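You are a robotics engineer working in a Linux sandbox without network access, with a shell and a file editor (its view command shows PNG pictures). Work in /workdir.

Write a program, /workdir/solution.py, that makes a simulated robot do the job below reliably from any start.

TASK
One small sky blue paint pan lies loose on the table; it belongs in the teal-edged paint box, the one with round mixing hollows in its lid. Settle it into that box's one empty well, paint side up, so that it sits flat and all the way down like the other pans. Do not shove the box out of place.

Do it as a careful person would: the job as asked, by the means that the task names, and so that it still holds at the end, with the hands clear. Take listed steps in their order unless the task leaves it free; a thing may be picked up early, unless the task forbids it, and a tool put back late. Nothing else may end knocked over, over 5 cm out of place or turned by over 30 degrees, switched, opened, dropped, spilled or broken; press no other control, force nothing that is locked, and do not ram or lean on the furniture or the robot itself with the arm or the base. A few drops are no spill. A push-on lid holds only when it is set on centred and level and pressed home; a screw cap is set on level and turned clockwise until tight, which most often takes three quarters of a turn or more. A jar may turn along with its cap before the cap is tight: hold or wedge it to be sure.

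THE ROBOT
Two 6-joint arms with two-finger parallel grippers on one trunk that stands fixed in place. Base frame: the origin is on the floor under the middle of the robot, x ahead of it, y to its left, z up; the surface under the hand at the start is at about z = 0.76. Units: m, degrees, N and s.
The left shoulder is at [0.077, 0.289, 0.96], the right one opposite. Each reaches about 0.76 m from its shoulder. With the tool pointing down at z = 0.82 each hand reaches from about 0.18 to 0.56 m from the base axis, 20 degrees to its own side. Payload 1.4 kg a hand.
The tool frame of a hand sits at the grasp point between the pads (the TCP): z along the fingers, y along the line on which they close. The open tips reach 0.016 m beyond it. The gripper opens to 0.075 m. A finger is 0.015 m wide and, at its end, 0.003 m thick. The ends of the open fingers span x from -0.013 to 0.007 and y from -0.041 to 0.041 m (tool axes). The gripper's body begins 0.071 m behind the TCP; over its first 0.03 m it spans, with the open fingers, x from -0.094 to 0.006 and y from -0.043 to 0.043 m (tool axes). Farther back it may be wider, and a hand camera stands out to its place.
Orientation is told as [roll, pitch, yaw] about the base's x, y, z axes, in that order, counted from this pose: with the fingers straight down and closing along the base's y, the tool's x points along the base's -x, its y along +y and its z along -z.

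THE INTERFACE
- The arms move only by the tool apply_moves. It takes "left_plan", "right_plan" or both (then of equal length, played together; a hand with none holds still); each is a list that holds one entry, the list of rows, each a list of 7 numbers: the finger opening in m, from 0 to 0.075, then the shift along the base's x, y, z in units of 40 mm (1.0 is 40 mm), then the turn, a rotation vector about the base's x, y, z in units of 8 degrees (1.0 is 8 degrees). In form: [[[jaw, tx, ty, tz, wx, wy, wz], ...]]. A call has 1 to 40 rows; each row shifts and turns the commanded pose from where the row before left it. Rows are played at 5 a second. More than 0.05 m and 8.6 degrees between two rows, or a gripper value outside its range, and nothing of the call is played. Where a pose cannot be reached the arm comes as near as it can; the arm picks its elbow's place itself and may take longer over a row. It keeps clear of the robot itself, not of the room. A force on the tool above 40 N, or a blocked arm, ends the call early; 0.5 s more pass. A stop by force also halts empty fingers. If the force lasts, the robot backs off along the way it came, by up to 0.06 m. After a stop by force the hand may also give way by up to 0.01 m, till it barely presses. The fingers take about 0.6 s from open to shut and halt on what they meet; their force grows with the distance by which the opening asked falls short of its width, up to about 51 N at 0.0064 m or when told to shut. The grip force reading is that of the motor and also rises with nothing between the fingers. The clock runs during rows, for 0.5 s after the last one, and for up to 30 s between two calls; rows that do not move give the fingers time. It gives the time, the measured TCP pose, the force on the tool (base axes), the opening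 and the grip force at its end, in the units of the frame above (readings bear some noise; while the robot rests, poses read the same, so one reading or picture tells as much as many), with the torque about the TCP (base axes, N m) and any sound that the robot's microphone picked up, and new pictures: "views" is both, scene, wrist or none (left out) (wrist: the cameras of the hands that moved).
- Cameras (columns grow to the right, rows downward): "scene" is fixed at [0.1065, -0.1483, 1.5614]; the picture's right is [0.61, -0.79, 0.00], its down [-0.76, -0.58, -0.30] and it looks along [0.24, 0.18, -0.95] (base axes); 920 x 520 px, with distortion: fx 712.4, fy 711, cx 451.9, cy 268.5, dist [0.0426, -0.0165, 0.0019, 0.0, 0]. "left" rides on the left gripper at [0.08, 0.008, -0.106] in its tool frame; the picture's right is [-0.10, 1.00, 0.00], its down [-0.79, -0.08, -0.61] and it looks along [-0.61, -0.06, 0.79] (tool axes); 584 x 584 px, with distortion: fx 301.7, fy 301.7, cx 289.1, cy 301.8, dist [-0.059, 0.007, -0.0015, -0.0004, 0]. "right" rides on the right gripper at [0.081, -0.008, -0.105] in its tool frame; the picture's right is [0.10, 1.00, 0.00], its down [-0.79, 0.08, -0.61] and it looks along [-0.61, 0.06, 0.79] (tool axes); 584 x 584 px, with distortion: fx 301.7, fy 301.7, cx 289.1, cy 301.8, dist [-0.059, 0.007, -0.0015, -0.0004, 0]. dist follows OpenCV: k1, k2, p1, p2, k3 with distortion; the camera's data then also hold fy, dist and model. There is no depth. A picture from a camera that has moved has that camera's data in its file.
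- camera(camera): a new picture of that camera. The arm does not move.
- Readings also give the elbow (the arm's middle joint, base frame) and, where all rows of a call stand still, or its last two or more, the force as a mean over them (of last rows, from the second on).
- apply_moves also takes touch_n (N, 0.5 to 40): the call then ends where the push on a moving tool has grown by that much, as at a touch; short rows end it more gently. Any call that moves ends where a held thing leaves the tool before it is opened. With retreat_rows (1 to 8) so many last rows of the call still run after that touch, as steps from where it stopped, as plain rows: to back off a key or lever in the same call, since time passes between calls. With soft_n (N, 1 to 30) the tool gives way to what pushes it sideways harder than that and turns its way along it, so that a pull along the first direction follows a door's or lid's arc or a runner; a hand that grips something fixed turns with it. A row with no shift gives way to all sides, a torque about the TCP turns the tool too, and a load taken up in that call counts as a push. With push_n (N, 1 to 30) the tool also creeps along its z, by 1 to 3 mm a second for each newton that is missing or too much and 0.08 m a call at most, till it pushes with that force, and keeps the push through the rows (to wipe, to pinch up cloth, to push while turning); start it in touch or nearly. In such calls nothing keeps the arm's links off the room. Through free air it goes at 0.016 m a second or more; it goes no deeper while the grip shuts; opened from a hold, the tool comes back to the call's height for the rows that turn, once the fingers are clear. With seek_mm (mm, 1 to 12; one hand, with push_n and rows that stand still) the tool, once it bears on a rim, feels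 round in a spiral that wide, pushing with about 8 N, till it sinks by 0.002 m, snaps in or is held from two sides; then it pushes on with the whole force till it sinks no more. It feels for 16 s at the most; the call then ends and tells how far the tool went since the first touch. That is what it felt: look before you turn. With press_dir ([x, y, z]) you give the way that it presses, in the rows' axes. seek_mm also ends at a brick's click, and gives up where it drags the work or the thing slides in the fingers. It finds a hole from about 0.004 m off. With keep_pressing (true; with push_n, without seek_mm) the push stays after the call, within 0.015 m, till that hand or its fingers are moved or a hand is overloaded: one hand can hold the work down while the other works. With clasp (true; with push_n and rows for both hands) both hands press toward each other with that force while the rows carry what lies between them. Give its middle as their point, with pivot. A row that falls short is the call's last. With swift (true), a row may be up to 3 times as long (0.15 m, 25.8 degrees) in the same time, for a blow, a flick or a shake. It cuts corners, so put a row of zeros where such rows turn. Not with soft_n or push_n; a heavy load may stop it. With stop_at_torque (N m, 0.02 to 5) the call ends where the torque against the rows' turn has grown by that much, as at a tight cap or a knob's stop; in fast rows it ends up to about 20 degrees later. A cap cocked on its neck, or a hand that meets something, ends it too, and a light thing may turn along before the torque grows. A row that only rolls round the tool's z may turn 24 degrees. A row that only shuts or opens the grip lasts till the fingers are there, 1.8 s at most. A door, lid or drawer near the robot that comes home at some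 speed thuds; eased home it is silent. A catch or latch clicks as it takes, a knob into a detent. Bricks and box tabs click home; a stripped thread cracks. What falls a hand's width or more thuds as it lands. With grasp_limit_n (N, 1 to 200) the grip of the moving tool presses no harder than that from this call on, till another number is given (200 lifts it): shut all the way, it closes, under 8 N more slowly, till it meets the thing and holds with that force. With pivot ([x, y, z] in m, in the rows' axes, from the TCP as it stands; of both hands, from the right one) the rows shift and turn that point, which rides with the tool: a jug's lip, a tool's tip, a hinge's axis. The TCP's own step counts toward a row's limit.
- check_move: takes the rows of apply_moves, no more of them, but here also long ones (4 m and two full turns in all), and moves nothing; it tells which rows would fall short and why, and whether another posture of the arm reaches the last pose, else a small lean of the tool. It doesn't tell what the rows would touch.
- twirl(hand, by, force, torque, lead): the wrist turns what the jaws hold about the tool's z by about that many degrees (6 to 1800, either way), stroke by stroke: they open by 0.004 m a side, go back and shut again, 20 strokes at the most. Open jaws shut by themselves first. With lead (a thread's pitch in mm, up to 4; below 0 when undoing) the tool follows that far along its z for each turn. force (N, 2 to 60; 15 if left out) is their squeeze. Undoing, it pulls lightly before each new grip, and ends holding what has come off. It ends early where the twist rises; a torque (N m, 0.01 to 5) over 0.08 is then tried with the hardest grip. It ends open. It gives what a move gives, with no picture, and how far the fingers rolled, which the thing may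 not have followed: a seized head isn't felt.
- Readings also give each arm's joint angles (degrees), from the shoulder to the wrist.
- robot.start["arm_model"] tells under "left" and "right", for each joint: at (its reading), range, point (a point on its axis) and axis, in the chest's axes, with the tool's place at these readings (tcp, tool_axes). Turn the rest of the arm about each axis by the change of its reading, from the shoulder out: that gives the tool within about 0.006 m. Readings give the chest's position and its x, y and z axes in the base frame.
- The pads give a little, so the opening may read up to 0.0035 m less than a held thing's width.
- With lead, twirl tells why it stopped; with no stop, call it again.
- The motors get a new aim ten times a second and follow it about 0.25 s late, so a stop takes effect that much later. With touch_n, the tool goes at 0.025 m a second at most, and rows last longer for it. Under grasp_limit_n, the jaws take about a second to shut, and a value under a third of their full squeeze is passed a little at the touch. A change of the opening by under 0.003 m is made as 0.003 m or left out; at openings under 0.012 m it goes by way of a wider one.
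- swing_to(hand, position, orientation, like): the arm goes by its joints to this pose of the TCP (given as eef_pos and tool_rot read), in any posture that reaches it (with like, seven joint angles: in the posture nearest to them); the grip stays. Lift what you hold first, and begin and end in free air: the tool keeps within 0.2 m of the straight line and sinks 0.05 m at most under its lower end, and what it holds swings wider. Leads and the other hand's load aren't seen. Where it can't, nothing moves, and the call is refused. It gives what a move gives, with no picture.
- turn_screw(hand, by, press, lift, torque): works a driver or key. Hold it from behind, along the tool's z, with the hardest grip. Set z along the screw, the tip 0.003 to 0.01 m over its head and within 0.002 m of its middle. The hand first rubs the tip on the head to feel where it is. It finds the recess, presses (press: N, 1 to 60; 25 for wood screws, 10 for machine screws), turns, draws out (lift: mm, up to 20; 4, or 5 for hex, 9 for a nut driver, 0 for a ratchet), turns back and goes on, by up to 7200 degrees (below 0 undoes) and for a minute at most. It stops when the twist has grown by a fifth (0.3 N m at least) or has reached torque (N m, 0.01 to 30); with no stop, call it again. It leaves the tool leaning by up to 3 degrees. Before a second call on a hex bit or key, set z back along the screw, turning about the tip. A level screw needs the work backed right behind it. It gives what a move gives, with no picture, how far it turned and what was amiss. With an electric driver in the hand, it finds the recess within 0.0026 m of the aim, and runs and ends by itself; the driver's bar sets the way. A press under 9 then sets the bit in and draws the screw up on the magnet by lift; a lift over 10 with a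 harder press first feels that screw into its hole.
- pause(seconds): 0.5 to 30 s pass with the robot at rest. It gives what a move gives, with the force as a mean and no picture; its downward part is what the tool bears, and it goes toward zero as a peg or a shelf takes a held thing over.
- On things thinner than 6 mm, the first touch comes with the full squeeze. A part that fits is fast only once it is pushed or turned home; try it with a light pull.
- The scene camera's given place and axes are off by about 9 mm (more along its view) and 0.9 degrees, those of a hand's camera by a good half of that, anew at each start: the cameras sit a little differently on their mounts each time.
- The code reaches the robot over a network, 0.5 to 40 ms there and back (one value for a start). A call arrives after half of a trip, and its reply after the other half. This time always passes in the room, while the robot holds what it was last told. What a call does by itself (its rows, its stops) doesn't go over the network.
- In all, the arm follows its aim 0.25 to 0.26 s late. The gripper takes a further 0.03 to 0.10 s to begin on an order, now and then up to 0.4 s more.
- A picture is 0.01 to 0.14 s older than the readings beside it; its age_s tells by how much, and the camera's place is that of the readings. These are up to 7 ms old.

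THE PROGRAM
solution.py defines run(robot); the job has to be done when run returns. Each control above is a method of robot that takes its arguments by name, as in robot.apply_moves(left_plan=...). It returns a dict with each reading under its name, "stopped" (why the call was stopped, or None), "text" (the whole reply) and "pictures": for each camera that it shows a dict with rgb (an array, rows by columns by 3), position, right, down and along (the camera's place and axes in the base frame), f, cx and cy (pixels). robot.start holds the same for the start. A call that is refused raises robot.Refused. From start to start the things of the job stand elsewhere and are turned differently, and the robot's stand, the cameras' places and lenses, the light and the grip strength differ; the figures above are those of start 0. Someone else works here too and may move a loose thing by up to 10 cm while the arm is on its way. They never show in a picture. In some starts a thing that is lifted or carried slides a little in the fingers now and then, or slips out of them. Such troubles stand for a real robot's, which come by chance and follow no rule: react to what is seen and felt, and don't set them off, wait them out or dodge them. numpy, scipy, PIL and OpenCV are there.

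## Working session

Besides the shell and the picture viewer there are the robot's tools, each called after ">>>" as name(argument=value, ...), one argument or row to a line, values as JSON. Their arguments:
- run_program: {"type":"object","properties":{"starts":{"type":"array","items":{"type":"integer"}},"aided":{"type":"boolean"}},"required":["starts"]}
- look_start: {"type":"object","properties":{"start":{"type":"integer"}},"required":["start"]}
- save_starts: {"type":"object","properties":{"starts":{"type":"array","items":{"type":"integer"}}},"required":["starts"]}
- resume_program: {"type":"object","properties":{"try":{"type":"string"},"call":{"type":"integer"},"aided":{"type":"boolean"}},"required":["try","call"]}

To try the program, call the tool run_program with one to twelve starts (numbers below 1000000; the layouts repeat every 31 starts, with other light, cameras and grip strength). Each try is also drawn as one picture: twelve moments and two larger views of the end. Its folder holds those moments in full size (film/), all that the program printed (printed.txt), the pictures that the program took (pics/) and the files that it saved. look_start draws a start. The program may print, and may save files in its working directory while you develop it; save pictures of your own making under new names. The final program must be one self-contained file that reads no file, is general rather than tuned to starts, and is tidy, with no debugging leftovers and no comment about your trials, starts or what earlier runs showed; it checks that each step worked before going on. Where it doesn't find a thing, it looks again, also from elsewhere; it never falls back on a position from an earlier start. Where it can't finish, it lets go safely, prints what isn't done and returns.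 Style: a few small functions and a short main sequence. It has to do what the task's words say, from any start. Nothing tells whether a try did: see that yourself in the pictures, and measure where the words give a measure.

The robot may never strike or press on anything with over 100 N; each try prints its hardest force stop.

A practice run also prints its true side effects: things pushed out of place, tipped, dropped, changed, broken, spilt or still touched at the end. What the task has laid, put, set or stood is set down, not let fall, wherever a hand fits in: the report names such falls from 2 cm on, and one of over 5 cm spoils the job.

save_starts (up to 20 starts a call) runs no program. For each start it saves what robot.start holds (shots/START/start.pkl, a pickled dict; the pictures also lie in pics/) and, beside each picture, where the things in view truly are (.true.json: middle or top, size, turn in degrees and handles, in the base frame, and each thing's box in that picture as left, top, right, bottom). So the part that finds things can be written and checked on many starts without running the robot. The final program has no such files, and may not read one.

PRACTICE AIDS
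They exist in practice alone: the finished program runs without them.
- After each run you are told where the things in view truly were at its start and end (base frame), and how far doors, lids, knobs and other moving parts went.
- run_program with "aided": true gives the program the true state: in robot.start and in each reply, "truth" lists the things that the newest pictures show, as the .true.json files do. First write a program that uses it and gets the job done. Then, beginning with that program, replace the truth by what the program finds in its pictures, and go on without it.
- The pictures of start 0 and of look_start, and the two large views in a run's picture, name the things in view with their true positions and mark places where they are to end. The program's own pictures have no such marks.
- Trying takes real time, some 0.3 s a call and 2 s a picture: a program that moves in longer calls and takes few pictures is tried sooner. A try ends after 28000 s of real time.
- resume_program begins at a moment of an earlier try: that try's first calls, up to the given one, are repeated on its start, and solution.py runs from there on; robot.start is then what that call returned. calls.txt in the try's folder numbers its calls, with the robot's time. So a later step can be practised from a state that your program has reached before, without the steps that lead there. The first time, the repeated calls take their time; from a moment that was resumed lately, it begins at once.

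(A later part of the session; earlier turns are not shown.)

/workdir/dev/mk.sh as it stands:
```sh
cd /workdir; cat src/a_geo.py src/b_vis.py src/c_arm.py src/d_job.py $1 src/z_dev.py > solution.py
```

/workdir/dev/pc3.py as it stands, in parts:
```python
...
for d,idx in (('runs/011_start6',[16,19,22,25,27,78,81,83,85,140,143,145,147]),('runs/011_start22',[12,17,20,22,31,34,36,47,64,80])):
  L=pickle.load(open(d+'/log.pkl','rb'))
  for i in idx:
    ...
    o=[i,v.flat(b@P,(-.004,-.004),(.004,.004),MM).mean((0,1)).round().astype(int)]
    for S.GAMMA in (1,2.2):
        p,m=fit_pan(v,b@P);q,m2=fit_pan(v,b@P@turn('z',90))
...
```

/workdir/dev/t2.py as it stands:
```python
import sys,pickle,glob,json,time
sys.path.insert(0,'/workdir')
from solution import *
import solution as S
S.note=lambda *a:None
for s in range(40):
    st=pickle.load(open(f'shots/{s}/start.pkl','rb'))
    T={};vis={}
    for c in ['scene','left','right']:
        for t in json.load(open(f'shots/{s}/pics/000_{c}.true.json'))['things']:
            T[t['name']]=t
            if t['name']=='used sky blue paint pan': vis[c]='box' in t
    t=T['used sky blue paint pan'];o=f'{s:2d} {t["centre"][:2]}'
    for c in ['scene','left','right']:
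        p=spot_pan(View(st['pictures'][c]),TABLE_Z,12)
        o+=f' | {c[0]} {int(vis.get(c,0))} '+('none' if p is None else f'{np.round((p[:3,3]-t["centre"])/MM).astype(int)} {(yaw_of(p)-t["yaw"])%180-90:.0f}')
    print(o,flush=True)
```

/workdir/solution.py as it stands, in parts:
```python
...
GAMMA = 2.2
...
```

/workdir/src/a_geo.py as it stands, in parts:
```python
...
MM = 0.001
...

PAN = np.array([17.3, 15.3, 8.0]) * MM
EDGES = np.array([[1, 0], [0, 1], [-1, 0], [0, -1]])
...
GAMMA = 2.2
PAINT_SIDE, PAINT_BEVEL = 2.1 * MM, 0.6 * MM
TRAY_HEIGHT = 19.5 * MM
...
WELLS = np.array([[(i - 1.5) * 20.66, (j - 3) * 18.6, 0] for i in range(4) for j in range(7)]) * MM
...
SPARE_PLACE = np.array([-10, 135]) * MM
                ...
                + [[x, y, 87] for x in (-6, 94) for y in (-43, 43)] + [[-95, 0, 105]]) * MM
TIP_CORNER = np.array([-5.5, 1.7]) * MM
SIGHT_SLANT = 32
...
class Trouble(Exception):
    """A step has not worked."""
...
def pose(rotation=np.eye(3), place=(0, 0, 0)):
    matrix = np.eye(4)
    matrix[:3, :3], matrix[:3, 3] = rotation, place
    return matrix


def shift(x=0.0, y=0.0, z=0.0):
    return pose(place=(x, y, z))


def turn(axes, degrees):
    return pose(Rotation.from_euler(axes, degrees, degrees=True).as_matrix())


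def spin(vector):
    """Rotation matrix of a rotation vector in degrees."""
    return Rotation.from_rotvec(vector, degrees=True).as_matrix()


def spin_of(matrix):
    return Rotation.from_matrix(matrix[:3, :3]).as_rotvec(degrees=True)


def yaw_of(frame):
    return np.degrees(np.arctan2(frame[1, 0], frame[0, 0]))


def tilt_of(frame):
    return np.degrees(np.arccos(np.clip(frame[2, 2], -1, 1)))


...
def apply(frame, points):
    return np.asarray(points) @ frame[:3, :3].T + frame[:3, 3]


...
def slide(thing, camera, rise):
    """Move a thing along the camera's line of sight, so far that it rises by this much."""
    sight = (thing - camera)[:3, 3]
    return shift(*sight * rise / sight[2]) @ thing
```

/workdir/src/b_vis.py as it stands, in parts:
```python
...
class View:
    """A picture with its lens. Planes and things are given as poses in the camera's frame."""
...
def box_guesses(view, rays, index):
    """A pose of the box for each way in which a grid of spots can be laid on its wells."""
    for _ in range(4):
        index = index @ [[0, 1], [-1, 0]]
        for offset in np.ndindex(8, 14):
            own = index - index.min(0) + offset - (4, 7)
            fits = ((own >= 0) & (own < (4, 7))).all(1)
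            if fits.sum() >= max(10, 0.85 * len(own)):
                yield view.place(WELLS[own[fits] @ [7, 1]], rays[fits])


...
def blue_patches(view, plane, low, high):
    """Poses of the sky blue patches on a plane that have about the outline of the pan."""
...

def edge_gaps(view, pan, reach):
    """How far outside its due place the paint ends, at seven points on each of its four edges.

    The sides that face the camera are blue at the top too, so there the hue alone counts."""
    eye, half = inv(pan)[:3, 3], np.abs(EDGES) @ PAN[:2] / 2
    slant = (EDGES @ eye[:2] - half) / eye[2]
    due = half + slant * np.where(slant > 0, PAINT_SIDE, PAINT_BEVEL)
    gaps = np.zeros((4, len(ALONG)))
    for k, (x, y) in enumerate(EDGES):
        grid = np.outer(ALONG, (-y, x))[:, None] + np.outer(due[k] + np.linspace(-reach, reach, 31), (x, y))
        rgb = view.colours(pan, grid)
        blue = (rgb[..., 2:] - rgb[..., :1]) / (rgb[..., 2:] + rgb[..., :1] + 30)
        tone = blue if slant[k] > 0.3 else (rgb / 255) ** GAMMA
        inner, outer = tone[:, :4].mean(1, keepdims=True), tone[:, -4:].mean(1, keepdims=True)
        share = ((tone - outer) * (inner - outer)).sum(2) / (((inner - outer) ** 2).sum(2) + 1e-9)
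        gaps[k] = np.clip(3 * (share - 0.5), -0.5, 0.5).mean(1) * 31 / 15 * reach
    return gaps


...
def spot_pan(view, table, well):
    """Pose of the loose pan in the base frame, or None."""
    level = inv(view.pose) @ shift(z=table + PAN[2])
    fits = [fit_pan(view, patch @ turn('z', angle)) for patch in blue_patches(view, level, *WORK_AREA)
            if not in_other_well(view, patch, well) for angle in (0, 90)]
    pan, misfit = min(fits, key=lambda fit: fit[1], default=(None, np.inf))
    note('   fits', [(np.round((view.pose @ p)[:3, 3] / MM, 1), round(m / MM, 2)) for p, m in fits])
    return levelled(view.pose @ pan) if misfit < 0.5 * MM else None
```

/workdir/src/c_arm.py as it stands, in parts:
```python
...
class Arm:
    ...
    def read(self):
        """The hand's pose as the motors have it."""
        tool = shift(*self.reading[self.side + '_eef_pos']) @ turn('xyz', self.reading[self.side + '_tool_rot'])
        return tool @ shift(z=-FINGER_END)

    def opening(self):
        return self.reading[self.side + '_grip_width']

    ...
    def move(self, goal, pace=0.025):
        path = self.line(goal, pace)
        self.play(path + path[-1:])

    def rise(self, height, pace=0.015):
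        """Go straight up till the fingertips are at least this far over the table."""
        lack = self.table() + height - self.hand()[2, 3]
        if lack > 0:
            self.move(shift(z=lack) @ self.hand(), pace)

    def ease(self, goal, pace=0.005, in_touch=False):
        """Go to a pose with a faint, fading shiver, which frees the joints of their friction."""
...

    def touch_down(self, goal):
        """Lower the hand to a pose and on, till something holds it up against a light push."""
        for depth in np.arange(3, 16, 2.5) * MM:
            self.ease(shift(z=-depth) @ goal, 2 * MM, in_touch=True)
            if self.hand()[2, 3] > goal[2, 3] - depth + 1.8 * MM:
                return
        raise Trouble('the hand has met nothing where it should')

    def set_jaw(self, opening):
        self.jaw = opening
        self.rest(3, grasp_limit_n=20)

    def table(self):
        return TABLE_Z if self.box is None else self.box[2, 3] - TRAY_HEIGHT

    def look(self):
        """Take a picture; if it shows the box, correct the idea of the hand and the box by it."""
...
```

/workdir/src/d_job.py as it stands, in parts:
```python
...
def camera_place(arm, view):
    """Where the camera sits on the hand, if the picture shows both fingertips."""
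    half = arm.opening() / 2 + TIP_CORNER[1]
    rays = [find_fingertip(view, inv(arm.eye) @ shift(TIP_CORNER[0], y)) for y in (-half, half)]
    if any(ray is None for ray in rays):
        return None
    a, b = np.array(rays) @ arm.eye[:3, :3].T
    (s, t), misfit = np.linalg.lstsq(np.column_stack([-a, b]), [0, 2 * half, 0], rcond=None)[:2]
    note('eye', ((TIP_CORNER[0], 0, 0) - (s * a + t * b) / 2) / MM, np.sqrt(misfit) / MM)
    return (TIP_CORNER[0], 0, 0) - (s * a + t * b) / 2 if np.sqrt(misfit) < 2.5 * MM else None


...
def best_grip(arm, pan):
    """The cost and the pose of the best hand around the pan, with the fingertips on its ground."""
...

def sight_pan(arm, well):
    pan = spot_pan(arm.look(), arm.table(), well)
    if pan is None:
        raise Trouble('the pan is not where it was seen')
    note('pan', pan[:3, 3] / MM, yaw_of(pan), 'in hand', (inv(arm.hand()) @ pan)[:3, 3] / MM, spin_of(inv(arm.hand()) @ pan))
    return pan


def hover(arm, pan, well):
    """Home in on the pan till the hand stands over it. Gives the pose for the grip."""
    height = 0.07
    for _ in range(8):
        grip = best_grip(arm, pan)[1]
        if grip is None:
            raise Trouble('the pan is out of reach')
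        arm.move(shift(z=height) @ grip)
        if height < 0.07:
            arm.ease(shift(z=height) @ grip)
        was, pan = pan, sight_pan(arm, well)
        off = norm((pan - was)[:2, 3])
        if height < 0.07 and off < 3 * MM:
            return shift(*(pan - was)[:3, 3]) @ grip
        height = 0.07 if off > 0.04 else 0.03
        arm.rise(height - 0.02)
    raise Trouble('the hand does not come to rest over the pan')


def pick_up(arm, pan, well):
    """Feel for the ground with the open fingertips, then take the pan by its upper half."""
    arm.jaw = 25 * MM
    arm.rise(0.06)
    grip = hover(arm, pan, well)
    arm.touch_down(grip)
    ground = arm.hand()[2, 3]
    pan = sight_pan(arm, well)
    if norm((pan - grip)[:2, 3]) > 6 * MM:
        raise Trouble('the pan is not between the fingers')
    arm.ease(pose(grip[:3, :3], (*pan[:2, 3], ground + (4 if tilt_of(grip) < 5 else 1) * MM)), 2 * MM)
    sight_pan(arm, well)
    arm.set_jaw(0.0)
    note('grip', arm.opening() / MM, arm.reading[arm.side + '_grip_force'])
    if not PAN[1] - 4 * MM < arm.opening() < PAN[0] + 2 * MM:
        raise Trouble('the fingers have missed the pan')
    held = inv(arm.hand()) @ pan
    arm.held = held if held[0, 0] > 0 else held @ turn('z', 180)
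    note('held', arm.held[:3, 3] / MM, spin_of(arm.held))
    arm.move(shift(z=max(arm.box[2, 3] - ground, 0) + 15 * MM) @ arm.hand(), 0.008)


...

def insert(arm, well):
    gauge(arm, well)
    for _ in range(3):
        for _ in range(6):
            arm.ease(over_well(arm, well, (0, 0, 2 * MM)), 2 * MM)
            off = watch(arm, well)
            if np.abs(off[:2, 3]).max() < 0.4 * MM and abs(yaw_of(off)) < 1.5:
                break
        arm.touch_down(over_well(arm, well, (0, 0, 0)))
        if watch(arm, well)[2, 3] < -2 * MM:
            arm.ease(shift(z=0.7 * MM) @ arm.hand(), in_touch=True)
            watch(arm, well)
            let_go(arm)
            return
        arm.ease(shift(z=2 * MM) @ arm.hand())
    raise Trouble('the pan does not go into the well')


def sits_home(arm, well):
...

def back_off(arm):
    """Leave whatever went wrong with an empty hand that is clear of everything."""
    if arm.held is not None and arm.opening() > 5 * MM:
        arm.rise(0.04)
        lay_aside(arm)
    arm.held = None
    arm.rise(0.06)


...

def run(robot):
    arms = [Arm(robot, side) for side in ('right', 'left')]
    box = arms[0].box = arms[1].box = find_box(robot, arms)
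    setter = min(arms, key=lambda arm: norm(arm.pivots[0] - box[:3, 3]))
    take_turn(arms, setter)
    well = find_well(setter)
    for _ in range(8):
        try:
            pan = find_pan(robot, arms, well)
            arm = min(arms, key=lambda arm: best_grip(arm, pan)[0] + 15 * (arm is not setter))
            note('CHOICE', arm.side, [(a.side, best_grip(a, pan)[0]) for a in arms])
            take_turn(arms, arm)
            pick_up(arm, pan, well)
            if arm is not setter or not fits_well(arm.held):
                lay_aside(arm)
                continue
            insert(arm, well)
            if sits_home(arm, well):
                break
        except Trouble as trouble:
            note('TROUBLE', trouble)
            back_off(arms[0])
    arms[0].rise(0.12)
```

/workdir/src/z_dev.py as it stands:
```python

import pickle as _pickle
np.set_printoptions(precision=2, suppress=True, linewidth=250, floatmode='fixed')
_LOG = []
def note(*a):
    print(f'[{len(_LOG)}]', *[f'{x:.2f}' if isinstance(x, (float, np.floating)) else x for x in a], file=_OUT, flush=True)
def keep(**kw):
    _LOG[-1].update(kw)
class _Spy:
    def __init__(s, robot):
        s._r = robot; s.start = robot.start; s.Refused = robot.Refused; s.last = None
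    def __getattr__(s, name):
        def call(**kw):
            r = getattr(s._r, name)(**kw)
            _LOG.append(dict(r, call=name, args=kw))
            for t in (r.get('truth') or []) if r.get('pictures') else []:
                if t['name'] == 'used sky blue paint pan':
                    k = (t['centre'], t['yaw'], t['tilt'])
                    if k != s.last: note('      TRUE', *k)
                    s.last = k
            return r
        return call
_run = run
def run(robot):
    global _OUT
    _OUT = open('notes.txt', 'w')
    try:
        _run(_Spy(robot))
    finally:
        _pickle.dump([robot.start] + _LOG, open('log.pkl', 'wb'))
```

View /tmp/a.png

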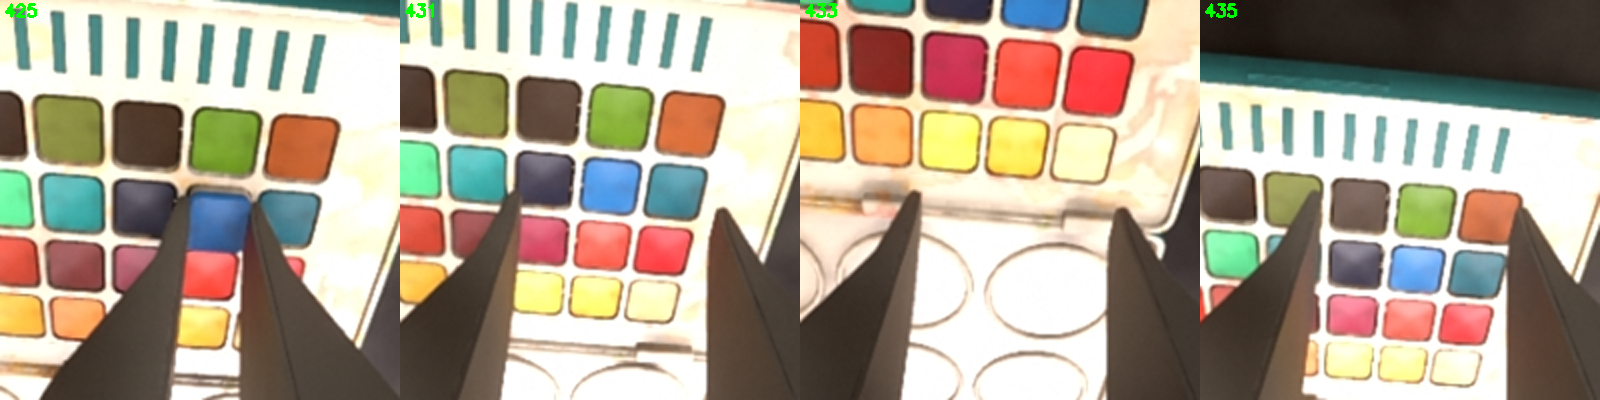

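```bash
cd /workdir && python3 - <<'E'
a=open('src/a_geo.py').read()
a=a.replace("[17.3, 15.3, 8.0]","[16.55, 14.9, 8.0]").replace("2.1 * MM, 0.6 * MM","2.6 * MM, 0.5 * MM")
open('src/a_geo.py','w').write(a)
E
bash dev/mk.sh; sed -i 's/in (1,2.2)/in (2.2,)/g' dev/pc3.py; python3 dev/pc3.py
```

```text
16 [ 67 164 247] | [-0.06  1.05 -0.73] 0.2 0.17 0.53
19 [ 84 172 249] | [-0.29  0.26  1.78] 0.1 0.1 0.85
22 [ 98 188 255] | [-0.34  0.32  1.20] -0.3 0.05 0.84
25 [ 37  97 155] | [ 1.34  0.65 -1.47] 0.3 0.1 0.84
27 [ 43 104 165] | [ 1.47  0.54 -1.74] 0.1 0.09 0.83
78 [ 71 146 218] | [-0.44 -0.43  1.44] -0.4 0.11 0.85
81 [ 91 177 254] | [-0.04 -0.38  0.42] 0.7 0.07 0.84
83 [ 64 114 172] | [ 0.56 -0.23 -0.49] 0.1 0.11 0.88
85 [ 70 118 177] | [ 1.05 -0.12 -1.41] 0.3 0.1 0.84
140 [ 87 175 253] | [0.66 0.13 0.26] 0.5 0.07 0.81
143 [ 84 161 236] | [0.80 0.23 0.01] 0.0 0.1 0.87
145 [ 71 125 189] | [0.79 0.22 0.07] 0.6 0.1 0.88
147 [ 75 125 186] | [ 1.64  0.38 -1.35] 0.6 0.13 0.87
12 [ 61 148 224] | [-1.01 -2.89  3.80] 0.9 0.09 0.7
17 [ 58 138 212] | [ 0.83 -1.40  2.79] 0.2 0.19 0.59
20 [ 48 116 182] | [ 0.87 -1.53  2.33] 0.3 0.07 0.74
22 [16 29 43] | [ 0.85 -0.48  0.37] 0.8 0.22 0.66
31 [ 47 115 180] | [ 0.29 -0.81  0.84] -0.7 0.15 0.64
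34 [ 42 103 162] | [ 0.43 -1.00  1.20] -0.5 0.09 0.71
36 [19 37 55] | [ 0.29 -0.80  0.76] 3.8 0.27 0.71
47 [15 27 39] | [ 0.08  0.28 -0.94] 0.7 0.19 0.66
64 [15 30 46] | [ 0.02 -0.33 -0.01] 3.1 0.27 0.68
80 [ 41  99 157] | [ 0.25 -1.40  1.75] -0.2 0.09 0.7
31 [ 1.13  0.04 -1.12 -0.58]
33 [ 0.35  0.04 -0.03 -0.58]
35 [ 0.41 -0.02 -0.04 -0.58]
38 [ 0.38  0.02 -0.00 -0.57]
44 [ 0.29  0.04  0.00 -0.56]
59 [ 0.40  0.04  0.01 -0.58]
425 [ 0.40  0.02  0.08 -0.62]
427 [ 0.34  0.02  0.02 -0.61]
431 [ 0.54  0.81 -0.75  0.82] [ 1.16  1.15 -0.79  0.96]
433 [0.75 0.76 0.52 0.84] [1.03 1.20 0.52 0.93]
435 [ 0.50  0.61 -0.49  0.77] [ 1.10  1.15 -0.85  0.85]
```

```bash
cd /workdir && python3 - <<'E'
a=open('src/a_geo.py').read()
a=a.replace("TIP_CORNER = np.array([-5.5, 1.7]) * MM","TIP_CORNER = np.array([-5.5, 1.7, 1.4]) * MM")
open('src/a_geo.py','w').write(a)
b=open('src/b_vis.py').read()
b=b.replace("misfit < 0.5 * MM","misfit < 0.45 * MM").replace("[(np.round((view.pose @ p)[:3, 3] / MM, 1), round(m / MM, 2)) for p, m in fits]","*[f'{(view.pose @ p)[:3, 3] / MM} {m / MM:.2f}' for p, m in fits]")
open('src/b_vis.py','w').write(b)
c=open('src/c_arm.py').read()
i=c.index('    def touch_down');j=c.index('    def set_jaw')
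c=c[:i]+'''    def ease_exactly(self, goal):
        for _ in range(4):
            self.ease(goal, 2 * MM)
            if (np.abs(self.hand() - goal)[:3, 3] < np.multiply((1.2, 1.2, 0.6), MM)).all():
                return

    def touch_down(self, goal):
        """Lower the hand to a pose and on, till something holds it up against a light push."""
        for depth in np.arange(2, 20, 2.5) * MM:
            self.ease(shift(z=-depth) @ goal, 2 * MM, in_touch=True)
            if self.hand()[2, 3] > goal[2, 3] - depth + 2.5 * MM:
                return
        raise Trouble('the hand has met nothing where it should')

'''+c[j:]
open('src/c_arm.py','w').write(c)
d=open('src/d_job.py').read()
d=d.replace("((TIP_CORNER[0], 0, 0) - (s * a + t * b) / 2)","(TIP_CORNER * (1, 0, 1) - (s * a + t * b) / 2)").replace("return (TIP_CORNER[0], 0, 0) - (s","return TIP_CORNER * (1, 0, 1) - (s")
i=d.index('def sight_pan');j=d.index('def back_off')
d=d[:i]+'''def hover(arm, pan, well):
    """Home in on the pan till the hand stands over it. Gives the pan's pose and that for the grip."""
    height = 0.07
    for _ in range(8):
        grip = best_grip(arm, pan)[1]
        if grip is None:
            raise Trouble('the pan is out of reach')
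        arm.rise(height - 0.015)
        arm.move(shift(z=height) @ grip)
        was, pan = pan, spot_pan(arm.look(), arm.table(), well)
        if pan is None:
            raise Trouble('the pan is not where it was seen')
        note('pan', pan[:3, 3] / MM, yaw_of(pan), 'in hand', (inv(arm.hand()) @ pan)[:3, 3] / MM, spin_of(inv(arm.hand()) @ pan))
        off, turned = norm((pan - was)[:2, 3]), (yaw_of(inv(was) @ pan) + 90) % 180 - 90
        if height < 0.07 and off < 4 * MM and abs(turned) < 5:
            return pan, pose(spin([0, 0, turned]) @ grip[:3, :3], pan[:3, 3] - (0, 0, PAN[2]))
        height = 0.07 if off > 0.04 else 0.035
    raise Trouble('the hand does not come to rest over the pan')


def pick_up(arm, pan, well):
    """Feel for the ground with the open fingertips, then take the pan by its upper half."""
    arm.jaw = 25 * MM
    pan, grip = hover(arm, pan, well)
    camera = arm.hand() @ arm.eye
    arm.ease(shift(z=25 * MM) @ grip)
    arm.touch_down(grip)
    ground = apply(arm.hand(), [TIP_CORNER[0], 0, 0])[2]
    note('ground error', (ground + PAN[2] - pan[2, 3]) / MM)
    if abs(ground + PAN[2] - pan[2, 3]) > 6 * MM:
        raise Trouble('the fingers have not come down beside the pan')
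    pan = slide(pan, camera, ground + PAN[2] - pan[2, 3])
    arm.ease_exactly(pose(grip[:3, :3], pan[:3, 3] - (0, 0, PAN[2] / 2)))
    arm.set_jaw(0.0)
    note('grip', arm.opening() / MM, arm.reading[arm.side + '_grip_force'])
    if not PAN[1] - 4 * MM < arm.opening() < PAN[0] + 2 * MM:
        arm.set_jaw(25 * MM)
        raise Trouble('the fingers have missed the pan')
    held = inv(arm.hand()) @ pan
    arm.held = shift(held[0, 3], 0, held[2, 3]) @ turn('zy', (90 * (abs(held[1, 0]) > 0.7), tilt_of(grip)))
    note('held', held[:3, 3] / MM, spin_of(held), spin_of(arm.held))
    arm.move(shift(z=np.clip(arm.box[2, 3] - ground, 0, TRAY_HEIGHT) + 15 * MM) @ arm.hand(), 0.008)


def fits_well(held):
    """Whether the pan is held square, across its short side."""
    return norm(spin_of(held)) < 5


def let_go(arm):
    """Take the push off, open the fingers just enough and draw them up."""
    arm.ease(arm.hand(), in_touch=True)
    arm.held = None
    arm.set_jaw(arm.opening() + 5 * MM)
    arm.ease(shift(z=15 * MM) @ arm.hand(), 2 * MM)


def lay_aside(arm):
    """Set the pan down square beside the box, where either hand can take it."""
    place = arm.box @ shift(*SPARE_PLACE, PAN[2] - TRAY_HEIGHT)
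    hand = max((place @ turn('z', yaw) @ inv(arm.held) for yaw in (0, 180)), key=arm.leeway)
    arm.move(shift(z=35 * MM) @ hand, 0.015)
    arm.touch_down(shift(z=4 * MM) @ hand)
    let_go(arm)


def over_well(arm, well, offset, tilt=4):
    """The hand's pose that brings the pan's bottom to an offset from the well's mouth, one corner first."""
    return arm.box @ shift(*WELLS[well] + offset) @ turn('xy', (tilt, -tilt)) @ shift(z=PAN[2]) @ inv(arm.held)


def watch(arm, well):
    """See how the pan sits in the fingers. Gives the offset of its bottom from the well's mouth."""
    view = arm.look()
    for reach in (4, 3, 2, 2):
        far, _, near, _ = np.median(edge_gaps(view, inv(arm.eye) @ arm.held, reach * MM), 1)
        arm.held = arm.held @ shift(x=(far - near) / 2)
    if view.box is not None:
        off = shift(*-WELLS[well]) @ inv(arm.box) @ arm.hand() @ arm.held @ shift(z=-PAN[2])
        note('  held', arm.held[:3, 3] / MM, (far + near) / MM, 'OFF', off[:3, 3] / MM, spin_of(off), arm.opening() / MM)
    if view.box is None or abs(far + near) > 1.5 * MM or arm.opening() < PAN[1] - 4 * MM:
        raise Trouble('the pan no longer sits square in the fingers over the box')
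    return apply(inv(arm.box) @ arm.hand() @ arm.held, [0, 0, -PAN[2]]) - WELLS[well]


def insert(arm, well):
    """Dip the pan's low corner into the well and slide it toward the well's corner till it sinks."""
    aim = np.array([1.5, 1.5, -3.5]) * MM
    arm.move(over_well(arm, well, (*aim[:2], 14 * MM)), 0.015)
    watch(arm, well)
    for _ in range(4):
        arm.ease(over_well(arm, well, (*aim[:2], 4 * MM)))
        if norm((watch(arm, well) - aim)[:2]) < 1.2 * MM:
            break
    for _ in range(8):
        arm.ease(over_well(arm, well, aim), 1.5 * MM, in_touch=True)
        off = watch(arm, well)
        if off[2] < -1.5 * MM:
            arm.ease(over_well(arm, well, (0, 0, -3.5 * MM), tilt=0), 1.5 * MM, in_touch=True)
            if watch(arm, well)[2] < -1.5 * MM:
                return
        elif off[2] > 0:
            arm.held = slide(arm.held, arm.eye, -off[2])
        aim[:2] = np.clip(aim[:2] - np.clip(off[:2], -1.5 * MM, 1.5 * MM), -3.5 * MM, 3.5 * MM)
        note('  aim', aim / MM)
    raise Trouble('the pan does not go into the well')


def press_home(arm, well):
    """Press lightly on the pan with the shut fingertips. Tells whether it lies flush in its well."""
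    arm.jaw = 0.04
    arm.move(arm.box @ shift(*WELLS[well]) @ shift(-10 * MM, 0, 15 * MM))
    view = arm.look()
    mouth = inv(view.pose) @ arm.box @ shift(*WELLS[well])
    for p in blue_patches(view, mouth, (-0.02, -0.02), (0.02, 0.02)):
        note('seat', (inv(mouth) @ p)[:3, 3] / MM, yaw_of(inv(mouth) @ p))
    arm.jaw = 0.0
    arm.ease(arm.box @ shift(*WELLS[well]) @ shift(z=6 * MM))
    arm.look()
    arm.touch_down(arm.box @ shift(*WELLS[well]))
    arm.look()
    note('felt', ((inv(arm.box) @ arm.hand())[:3, 3] - WELLS[well]) / MM)
    arm.ease(shift(z=10 * MM) @ arm.hand())
    return True


'''+d[j:]
d=d.replace("""            insert(arm, well)
            if sits_home(arm, well):""","""            for _ in range(REPEAT):
                insert(arm, well)
                arm.ease(shift(z=10 * MM) @ arm.hand(), 2 * MM)
            insert(arm, well)
            let_go(arm)
            if press_home(arm, well):""").replace("for _ in range(8):\n        try","for _ in range(4):\n        try").replace("[(a.side, best_grip(a, pan)[0]) for a in arms]","*[f'{a.side} {best_grip(a, pan)[0]:.1f}' for a in arms]")
d=d.replace("def run(robot):","REPEAT = 3\ndef run(robot):")
open('src/d_job.py','w').write(d)
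E
bash dev/mk.sh; python3 dev/t2.py | awk '{print}' | cut -c1-120 | grep -E "none|[0-9]{2} *(\||$)"
```

```text
 2 [0.436, -0.034] | s 1 [ 18   8 -44] -1 | l 1 [-14  -2   6] -3 | r 1 [-6 27 -9] -88
 3 [0.432, 0.098] | s 1 [ 9 14  0] -1 | l 1 [  6  -8 -16] -4 | r 0 none
 9 [0.476, 0.165] | s 1 [17 -2 12] 0 | l 1 [  5  -1 -14] 1 | r 1 [-31  12  23] 12
21 [0.403, -0.011] | s 1 [ 7 15 30] 2 | l 1 none | r 1 [-17   1  12] 1
24 [0.231, 0.191] | s 1 [-16  -3 -25] 1 | l 1 [ 4 -4 -3] -1 | r 1 [-9 20 14] -89
30 [0.393, 0.194] | s 1 [ 18   2 -19] 88 | l 1 [  5 -15  -7] 1 | r 1 [-15  -2  11] 4
32 [0.422, 0.191] | s 1 [-1  4 12] -1 | l 1 [ 7 -1  6] -90 | r 1 [10 -9 -9] -3
35 [0.434, -0.035] | s 1 [-23   5 -30] 2 | l 1 none | r 0 none
39 [0.418, -0.008] | s 1 [  1   9 -12] -0 | l 1 [ 60 -42 -36] 79 | r 1 [-6 -7 23] 3
```

>>> run_program(
  starts=[6,22],
  aided=true,
)

```text
start 6: the program ran to its end; ended at 265 s after 119 calls; force stops 0; side effects: none; picture: runs/012_start6/film.png
truly, at the start (base frame, m): used sky blue paint pan middle [0.292, -0.024, 0.764], turned 60.0 degrees; sky blue well of the used paint box top [0.296, -0.149, 0.771], turned -90.0 degrees; used scarlet paint pan middle [0.316, -0.223, 0.775], turned -90.0 degrees; used violet paint pan middle [0.316, -0.242, 0.775], turned -90.0 degrees; used coral paint pan middle [0.337, -0.223, 0.775], turned -90.0 degrees; used apricot paint pan middle [0.337, -0.242, 0.775], turned -90.0 degrees; used cobalt paint pan middle [0.296, -0.223, 0.775], turned -90.0 degrees; used deep green paint pan middle [0.296, -0.242, 0.775], turned -90.0 degrees; used brick red paint pan middle [0.316, -0.205, 0.775], turned -90.0 degrees; used ochre paint pan middle [0.337, -0.205, 0.775],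 turned -90.0 degrees; used mint green paint pan middle [0.296, -0.205, 0.775], turned -90.0 degrees; used slate paint pan middle [0.275, -0.223, 0.775], turned -90.0 degrees; used crimson paint pan middle [0.316, -0.186, 0.775], turned -90.0 degrees; used black paint pan middle [0.275, -0.242, 0.775], turned -90.0 degrees; used orange paint pan middle [0.337, -0.186, 0.775], turned -90.0 degrees; used turquoise paint pan middle [0.296, -0.186, 0.775], turned -90.0 degrees
truly, at the end (base frame, m): used sky blue paint pan middle [0.293, -0.152, 0.775], turned 91.0 degrees; sky blue well of the used paint box top [0.294, -0.152, 0.771], turned -89.0 degrees; used teal paint pan middle [0.293, -0.134, 0.775], turned -89.0 degrees; used indigo paint pan middle [0.294, -0.171, 0.775], turned -89.0 degrees; used vermilion paint pan middle [0.314, -0.152, 0.775], turned -89.0 degrees; used sap green paint pan middle [0.273, -0.153, 0.775], turned -89.0 degrees; used rose red paint pan middle [0.314, -0.133, 0.775], turned -89.0 degrees; used magenta paint pan middle [0.315, -0.171, 0.775], turned -89.0 degrees; used sienna paint pan middle [0.273, -0.134, 0.775], turned -89.0 degrees; used umber paint pan middle [0.273, -0.171, 0.775], turned -89.0 degrees; used turquoise paint pan middle [0.294, -0.189, 0.775], turned -89.0 degrees; used deep yellow paint pan middle [0.335, -0.152, 0.775], turned -89.0 degrees; used crimson paint pan middle [0.315, -0.189, 0.775], turned -89.0 degrees; used olive paint pan middle [0.274, -0.19, 0.775], turned -89.0 degrees; used sand paint pan middle [0.335, -0.133, 0.775], turned -89.0 degrees; used lemon yellow paint pan middle [0.335, -0.17, 0.775], turned -89.0 degrees
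truly, parts that move: used paint box lid turns from 0 (shut) to 185 (open) degrees: 183.9 at the start, 183.9 to 183.9 on the way, 183.9 at the end

start 22: the program ran to its end; ended at 686 s after 287 calls; force stops 0; side effects: none; picture: runs/012_start22/film.png
truly, at the start (base frame, m): used sky blue paint pan middle [0.334, 0.033, 0.764], turned 94.0 degrees; sky blue well of the used paint box top [0.296, -0.099, 0.771], turned -90.0 degrees; used apricot paint pan middle [0.337, -0.192, 0.775], turned -90.0 degrees; used violet paint pan middle [0.316, -0.192, 0.775], turned -90.0 degrees; used coral paint pan middle [0.337, -0.173, 0.775], turned -90.0 degrees; used scarlet paint pan middle [0.316, -0.173, 0.775], turned -90.0 degrees; used deep green paint pan middle [0.296, -0.192, 0.775], turned -90.0 degrees; used ochre paint pan middle [0.337, -0.155, 0.775], turned -90.0 degrees; used cobalt paint pan middle [0.296, -0.173, 0.775], turned -90.0 degrees; used brick red paint pan middle [0.316, -0.155, 0.775], turned -90.0 degrees; used mint green paint pan middle [0.296, -0.155, 0.775], turned -90.0 degrees; used black paint pan middle [0.275, -0.192, 0.775], turned -90.0 degrees; used orange paint pan middle [0.337, -0.136, 0.775], turned -90.0 degrees; used crimson paint pan middle [0.316, -0.136, 0.775], turned -90.0 degrees; used slate paint pan middle [0.275, -0.173, 0.775], turned -90.0 degrees; used turquoise paint pan middle [0.296, -0.136, 0.775], turned -90.0 degrees
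truly, at the end (base frame, m): used sky blue paint pan middle [0.289, -0.103, 0.775], turned 91.0 degrees; sky blue well of the used paint box top [0.289, -0.103, 0.771], turned -88.0 degrees; used teal paint pan middle [0.289, -0.084, 0.775], turned -88.0 degrees; used vermilion paint pan middle [0.31, -0.102, 0.775], turned -88.0 degrees; used indigo paint pan middle [0.29, -0.121, 0.775], turned -88.0 degrees; used sap green paint pan middle [0.269, -0.103, 0.775], turned -88.0 degrees; used rose red paint pan middle [0.31, -0.083, 0.775], turned -88.0 degrees; used magenta paint pan middle [0.31, -0.121, 0.775], turned -88.0 degrees; used sienna paint pan middle [0.268, -0.084, 0.775], turned -88.0 degrees; used umber paint pan middle [0.269, -0.122, 0.775], turned -88.0 degrees; used turquoise paint pan middle [0.29, -0.14, 0.775], turned -88.0 degrees; used deep yellow paint pan middle [0.331, -0.101, 0.775], turned -88.0 degrees; used crimson paint pan middle [0.311, -0.139, 0.775], turned -88.0 degrees; used sand paint pan middle [0.33, -0.083, 0.775], turned -88.0 degrees; used olive paint pan middle [0.27, -0.14, 0.775], turned -88.0 degrees; used lemon yellow paint pan middle [0.331, -0.12, 0.775], turned -88.0 degrees
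truly, parts that move: used paint box lid turns from 0 (shut) to 185 (open) degrees: 183.9 at the start, 183.9 to 183.9 on the way, 183.9 at the end
```

```bash
cd /workdir && cat > dev/brief.py <<'E'
import sys,re,glob
for d in sorted(glob.glob(f'/workdir/runs/{sys.argv[1]}')):
    print('==',d.split('/')[-1]);line=''
    for l in open(d+'/notes.txt'):
        l=re.sub(r' +',' ',l.strip()).replace('[ ','[')
        if 'OFF' in l:
            m=re.search(r'held \[(.*?)\] (\S+) OFF \[(.*?)\]',l);v=[float(x) for x in m.group(3).split()];h=[float(x) for x in m.group(1).split()]
            if v[2]>8 or not line:
                if line: print(line)
                line=f'{l.split()[0]} h({h[0]:.1f},{h[2]:.1f}) len{float(m.group(2)):.1f}:'
            line+=' (%.1f %.1f %.1f)'%tuple(v)
            if abs(float(m.group(2)))>0.9: line+='L%.1f'%float(m.group(2))
        elif re.search('TROUBLE|CHOICE|seat|felt|ground|grip|well' if len(sys.argv)<3 else sys.argv[2],l):
            if line: print(line);line=''
            print(l)
    if line: print(line)
E
python3 dev/brief.py '012*'
```

```text
== 012_start22
[11] well None
[13] well None
[14] CHOICE right right 0.2 left 0.2
[22] ground error -0.19
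[24] grip 14.40 16.10
[27] h(-0.3,4.2) len-0.1: (-0.3 0.7 11.1) (3.0 1.4 4.3) (2.0 1.1 3.6) (2.4 1.6 2.8) (4.3 1.9 0.2) (3.1 1.2 -0.1) (2.8 1.1 -0.2) (1.1 -0.1 -0.1) (0.3 -0.2 -3.6) (0.3 -0.3 -3.1)
[48] h(1.7,1.2) len0.2: (-0.1 1.4 12.2) (1.5 1.3 4.6) (2.6 2.5 -0.1) (2.6 2.5 -0.1) (2.2 2.1 -0.2) (0.8 0.7 -0.2) (0.1 -0.3 -2.0) (1.0 0.1 -4.0)L1.0
[65] h(1.8,1.2) len0.2: (0.8 1.2 12.1) (1.7 0.9 4.4) (3.1 1.9 -0.1) (3.0 1.8 -0.2) (2.8 1.7 -0.2) (1.6 0.8 -0.2) (0.2 -0.2 -3.0) (0.8 0.4 -3.4)
[82] h(2.9,1.2) len2.4: (2.8 3.1 13.1)L2.4
[82] TROUBLE the pan no longer sits square in the fingers over the box
[93] CHOICE right right 0.0 left 0.0
[101] ground error -0.57
[104] grip 14.40 17.10
[107] h(0.1,4.2) len0.3: (-1.4 1.8 13.9) (2.4 1.9 4.7) (3.2 2.2 0.3) (1.9 1.7 0.1) (1.7 1.5 -0.1) (0.0 -0.5 -2.0) (0.8 -0.1 -2.4)
[122] h(1.6,3.8) len2.4: (2.3 1.5 13.5)L2.4
[122] TROUBLE the pan no longer sits square in the fingers over the box
[133] CHOICE right right 0.0 left 0.0
[141] ground error -1.18
[145] grip 14.40 16.60
[148] h(0.3,3.2) len0.3: (-1.9 4.2 13.7) (2.4 2.4 4.2) (2.1 2.1 4.2) (2.9 1.9 -0.3) (2.7 1.9 -0.2) (2.4 1.6 -0.2) (0.2 -0.5 -1.7) (1.2 0.2 -4.2)L1.0
[165] h(0.4,3.2) len0.1: (0.5 3.5 13.1) (1.6 2.3 5.2) (3.3 3.0 -0.2) (3.1 2.8 -0.3) (0.3 0.7 -0.4) (0.3 0.6 -0.4) (0.2 0.4 -0.5) (0.3 -0.5 -2.9) (0.9 0.1 -3.5)L1.0
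[184] h(1.8,3.2) len2.7: (2.6 1.4 12.8)L2.7
[184] TROUBLE the pan no longer sits square in the fingers over the box
[195] CHOICE right right 0.0 left 0.0
[203] ground error -1.06
[205] grip 14.40 17.50
[208] h(-0.6,4.4) len0.3: (-1.6 2.0 13.5) (2.2 0.9 5.2) (3.5 1.7 -0.1) (2.8 1.9 -0.1) (2.5 1.6 -0.1) (1.1 0.5 -0.2) (0.1 -0.5 -1.7) (1.0 0.3 -3.7)L1.2
[225] h(-0.6,4.4) len0.2: (0.9 2.5 11.5) (1.3 0.6 3.7) (4.1 2.5 -0.1) (3.3 2.5 -0.2) (2.5 1.8 -0.2) (0.1 -0.5 -2.2) (1.2 0.3 -3.6)L1.0
[240] h(-0.5,4.4) len0.3: (0.7 1.7 12.0) (2.4 2.8 4.8) (-1.4 1.2 3.2) (0.3 0.8 3.6) (2.1 0.9 4.5) (3.5 1.6 1.3) (4.0 2.0 0.1) (2.0 1.6 -0.0) (-0.0 -0.5 -1.3) (0.1 -0.4 -2.4) (0.8 0.4 -3.3)L1.3
[263] h(0.5,3.0) len1.5: (1.7 1.9 13.0)L1.5 (1.4 1.3 5.5) (4.3 2.8 -0.6) (3.7 2.4 -0.7) (1.5 0.8 -0.7) (0.6 -0.3 -3.0) (0.8 0.1 -3.0)L1.0
[280] seat [-0.05 -0.05 -0.00] 90.00
[285] felt [0.95 0.59 -0.63]
== 012_start6
[15] well None
[17] well None
[18] CHOICE right right 1.0 left 1.0
[26] ground error -1.54
[29] grip 14.60 16.60
[32] h(0.3,4.1) len0.3: (-1.6 4.6 14.1) (1.0 1.1 4.8) (3.7 2.6 -0.1) (3.6 2.5 -0.0) (3.3 2.3 -0.0) (0.0 -0.3 -1.7) (0.9 -0.6 -3.7)
[47] h(0.6,4.1) len0.5: (2.1 2.2 12.7) (2.2 1.1 3.9) (4.0 1.9 -0.1) (3.9 1.9 -0.1) (2.2 1.1 -0.1) (1.4 0.3 -0.2) (1.4 0.2 -0.2) (1.2 0.1 -0.3) (0.1 -0.4 -0.3) (-0.0 -0.3 -2.4) (0.9 -0.4 -3.0)
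[70] h(0.3,4.1) len0.2: (0.9 2.0 13.1) (1.7 1.3 3.6) (4.1 1.9 -0.1) (3.5 1.6 -0.1) (3.3 1.5 -0.1) (1.3 -0.1 -0.2) (1.2 -0.2 -0.2) (0.8 -0.4 -0.2) (0.1 -0.3 -2.8) (0.9 -0.6 -4.0)L1.4
[91] h(0.3,4.1) len0.2: (-0.1 3.2 13.0) (1.4 0.8 3.5) (4.0 2.4 -0.1) (4.0 2.3 -0.0) (2.6 1.0 -0.1) (2.6 0.9 -0.1) (0.5 -0.5 -0.5) (0.0 -0.3 -2.7) (1.1 -0.6 -3.9)L1.0
[112] seat [-0.40 -0.05 0.00] 90.00
[117] felt [1.16 1.18 -0.78]
```

```bash
cd /workdir && python3 - <<'E'
b=open('src/b_vis.py').read()
b=b.replace("def edge_gaps(view, pan, reach):","def edge_gaps(view, pan, reach, plain_ground=True):")
b=b.replace("""    The sides that face the camera are blue at the top too, so there the hue alone counts.\"\"\"""","""    Only the hue counts before a motley ground, and on the shaded sides that face the camera.\"\"\"""")
b=b.replace("blue = (rgb[..., 2:] - rgb[..., :1]) /","blue = (rgb[..., 2:] - rgb[..., :1]).clip(0) /")
b=b.replace("tone = blue if slant[k] > 0.3 else (rgb / 255) ** GAMMA","tone = (rgb / 255) ** GAMMA if plain_ground and slant[k] < 0.3 else blue")
open('src/b_vis.py','w').write(b)
d=open('src/d_job.py').read()
d=d.replace("arm.held, reach * MM), 1)\n        arm.held = arm.held @ shift(x=(far - near) / 2)","arm.held, reach * MM, False), 1)\n        arm.held = arm.held @ shift(x=-near)")
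d=d.replace("REPEAT = 3","REPEAT = 0").replace("aim = np.array([1.5, 1.5, -3.5]) * MM","aim = np.array([0.5, 1.0, -3.0]) * MM").replace("(0, 0, -3.5 * MM), tilt=0","(0, 0, aim[2]), tilt=0")
open('src/d_job.py','w').write(d)
E
bash dev/mk.sh; cat > dev/pc4.py <<'E'
import sys,pickle,glob
sys.path.insert(0,'/workdir')
from solution import *
for d in sorted(glob.glob('runs/'+sys.argv[1])):
  L=pickle.load(open(d+'/log.pkl','rb'));R=[]
  for i,l in enumerate(L):
    if l.get('held') is None: continue
    v=View(l['pictures']['right']);h=l['held']
    for reach in (4,3,2,2):
        far,_,near,_=np.median(edge_gaps(v,inv(l['eye'])@h,reach*MM,False),1);h=h@shift(-near)
    R.append(((h-l['held'])[0,3]/MM,(far+near)/MM))
  print(d,np.percentile(R,[0,10,50,90,100],0).T)
E
python3 dev/pc4.py '012*'
```

```text
runs/012_start22 [[-1.58 -0.25  0.01  0.09  1.08]
 [-1.32 -1.05 -0.98 -0.79 -0.40]]
runs/012_start6 [[-0.45 -0.05 -0.00  0.06  0.30]
 [-0.96 -0.95 -0.90 -0.78 -0.41]]
```

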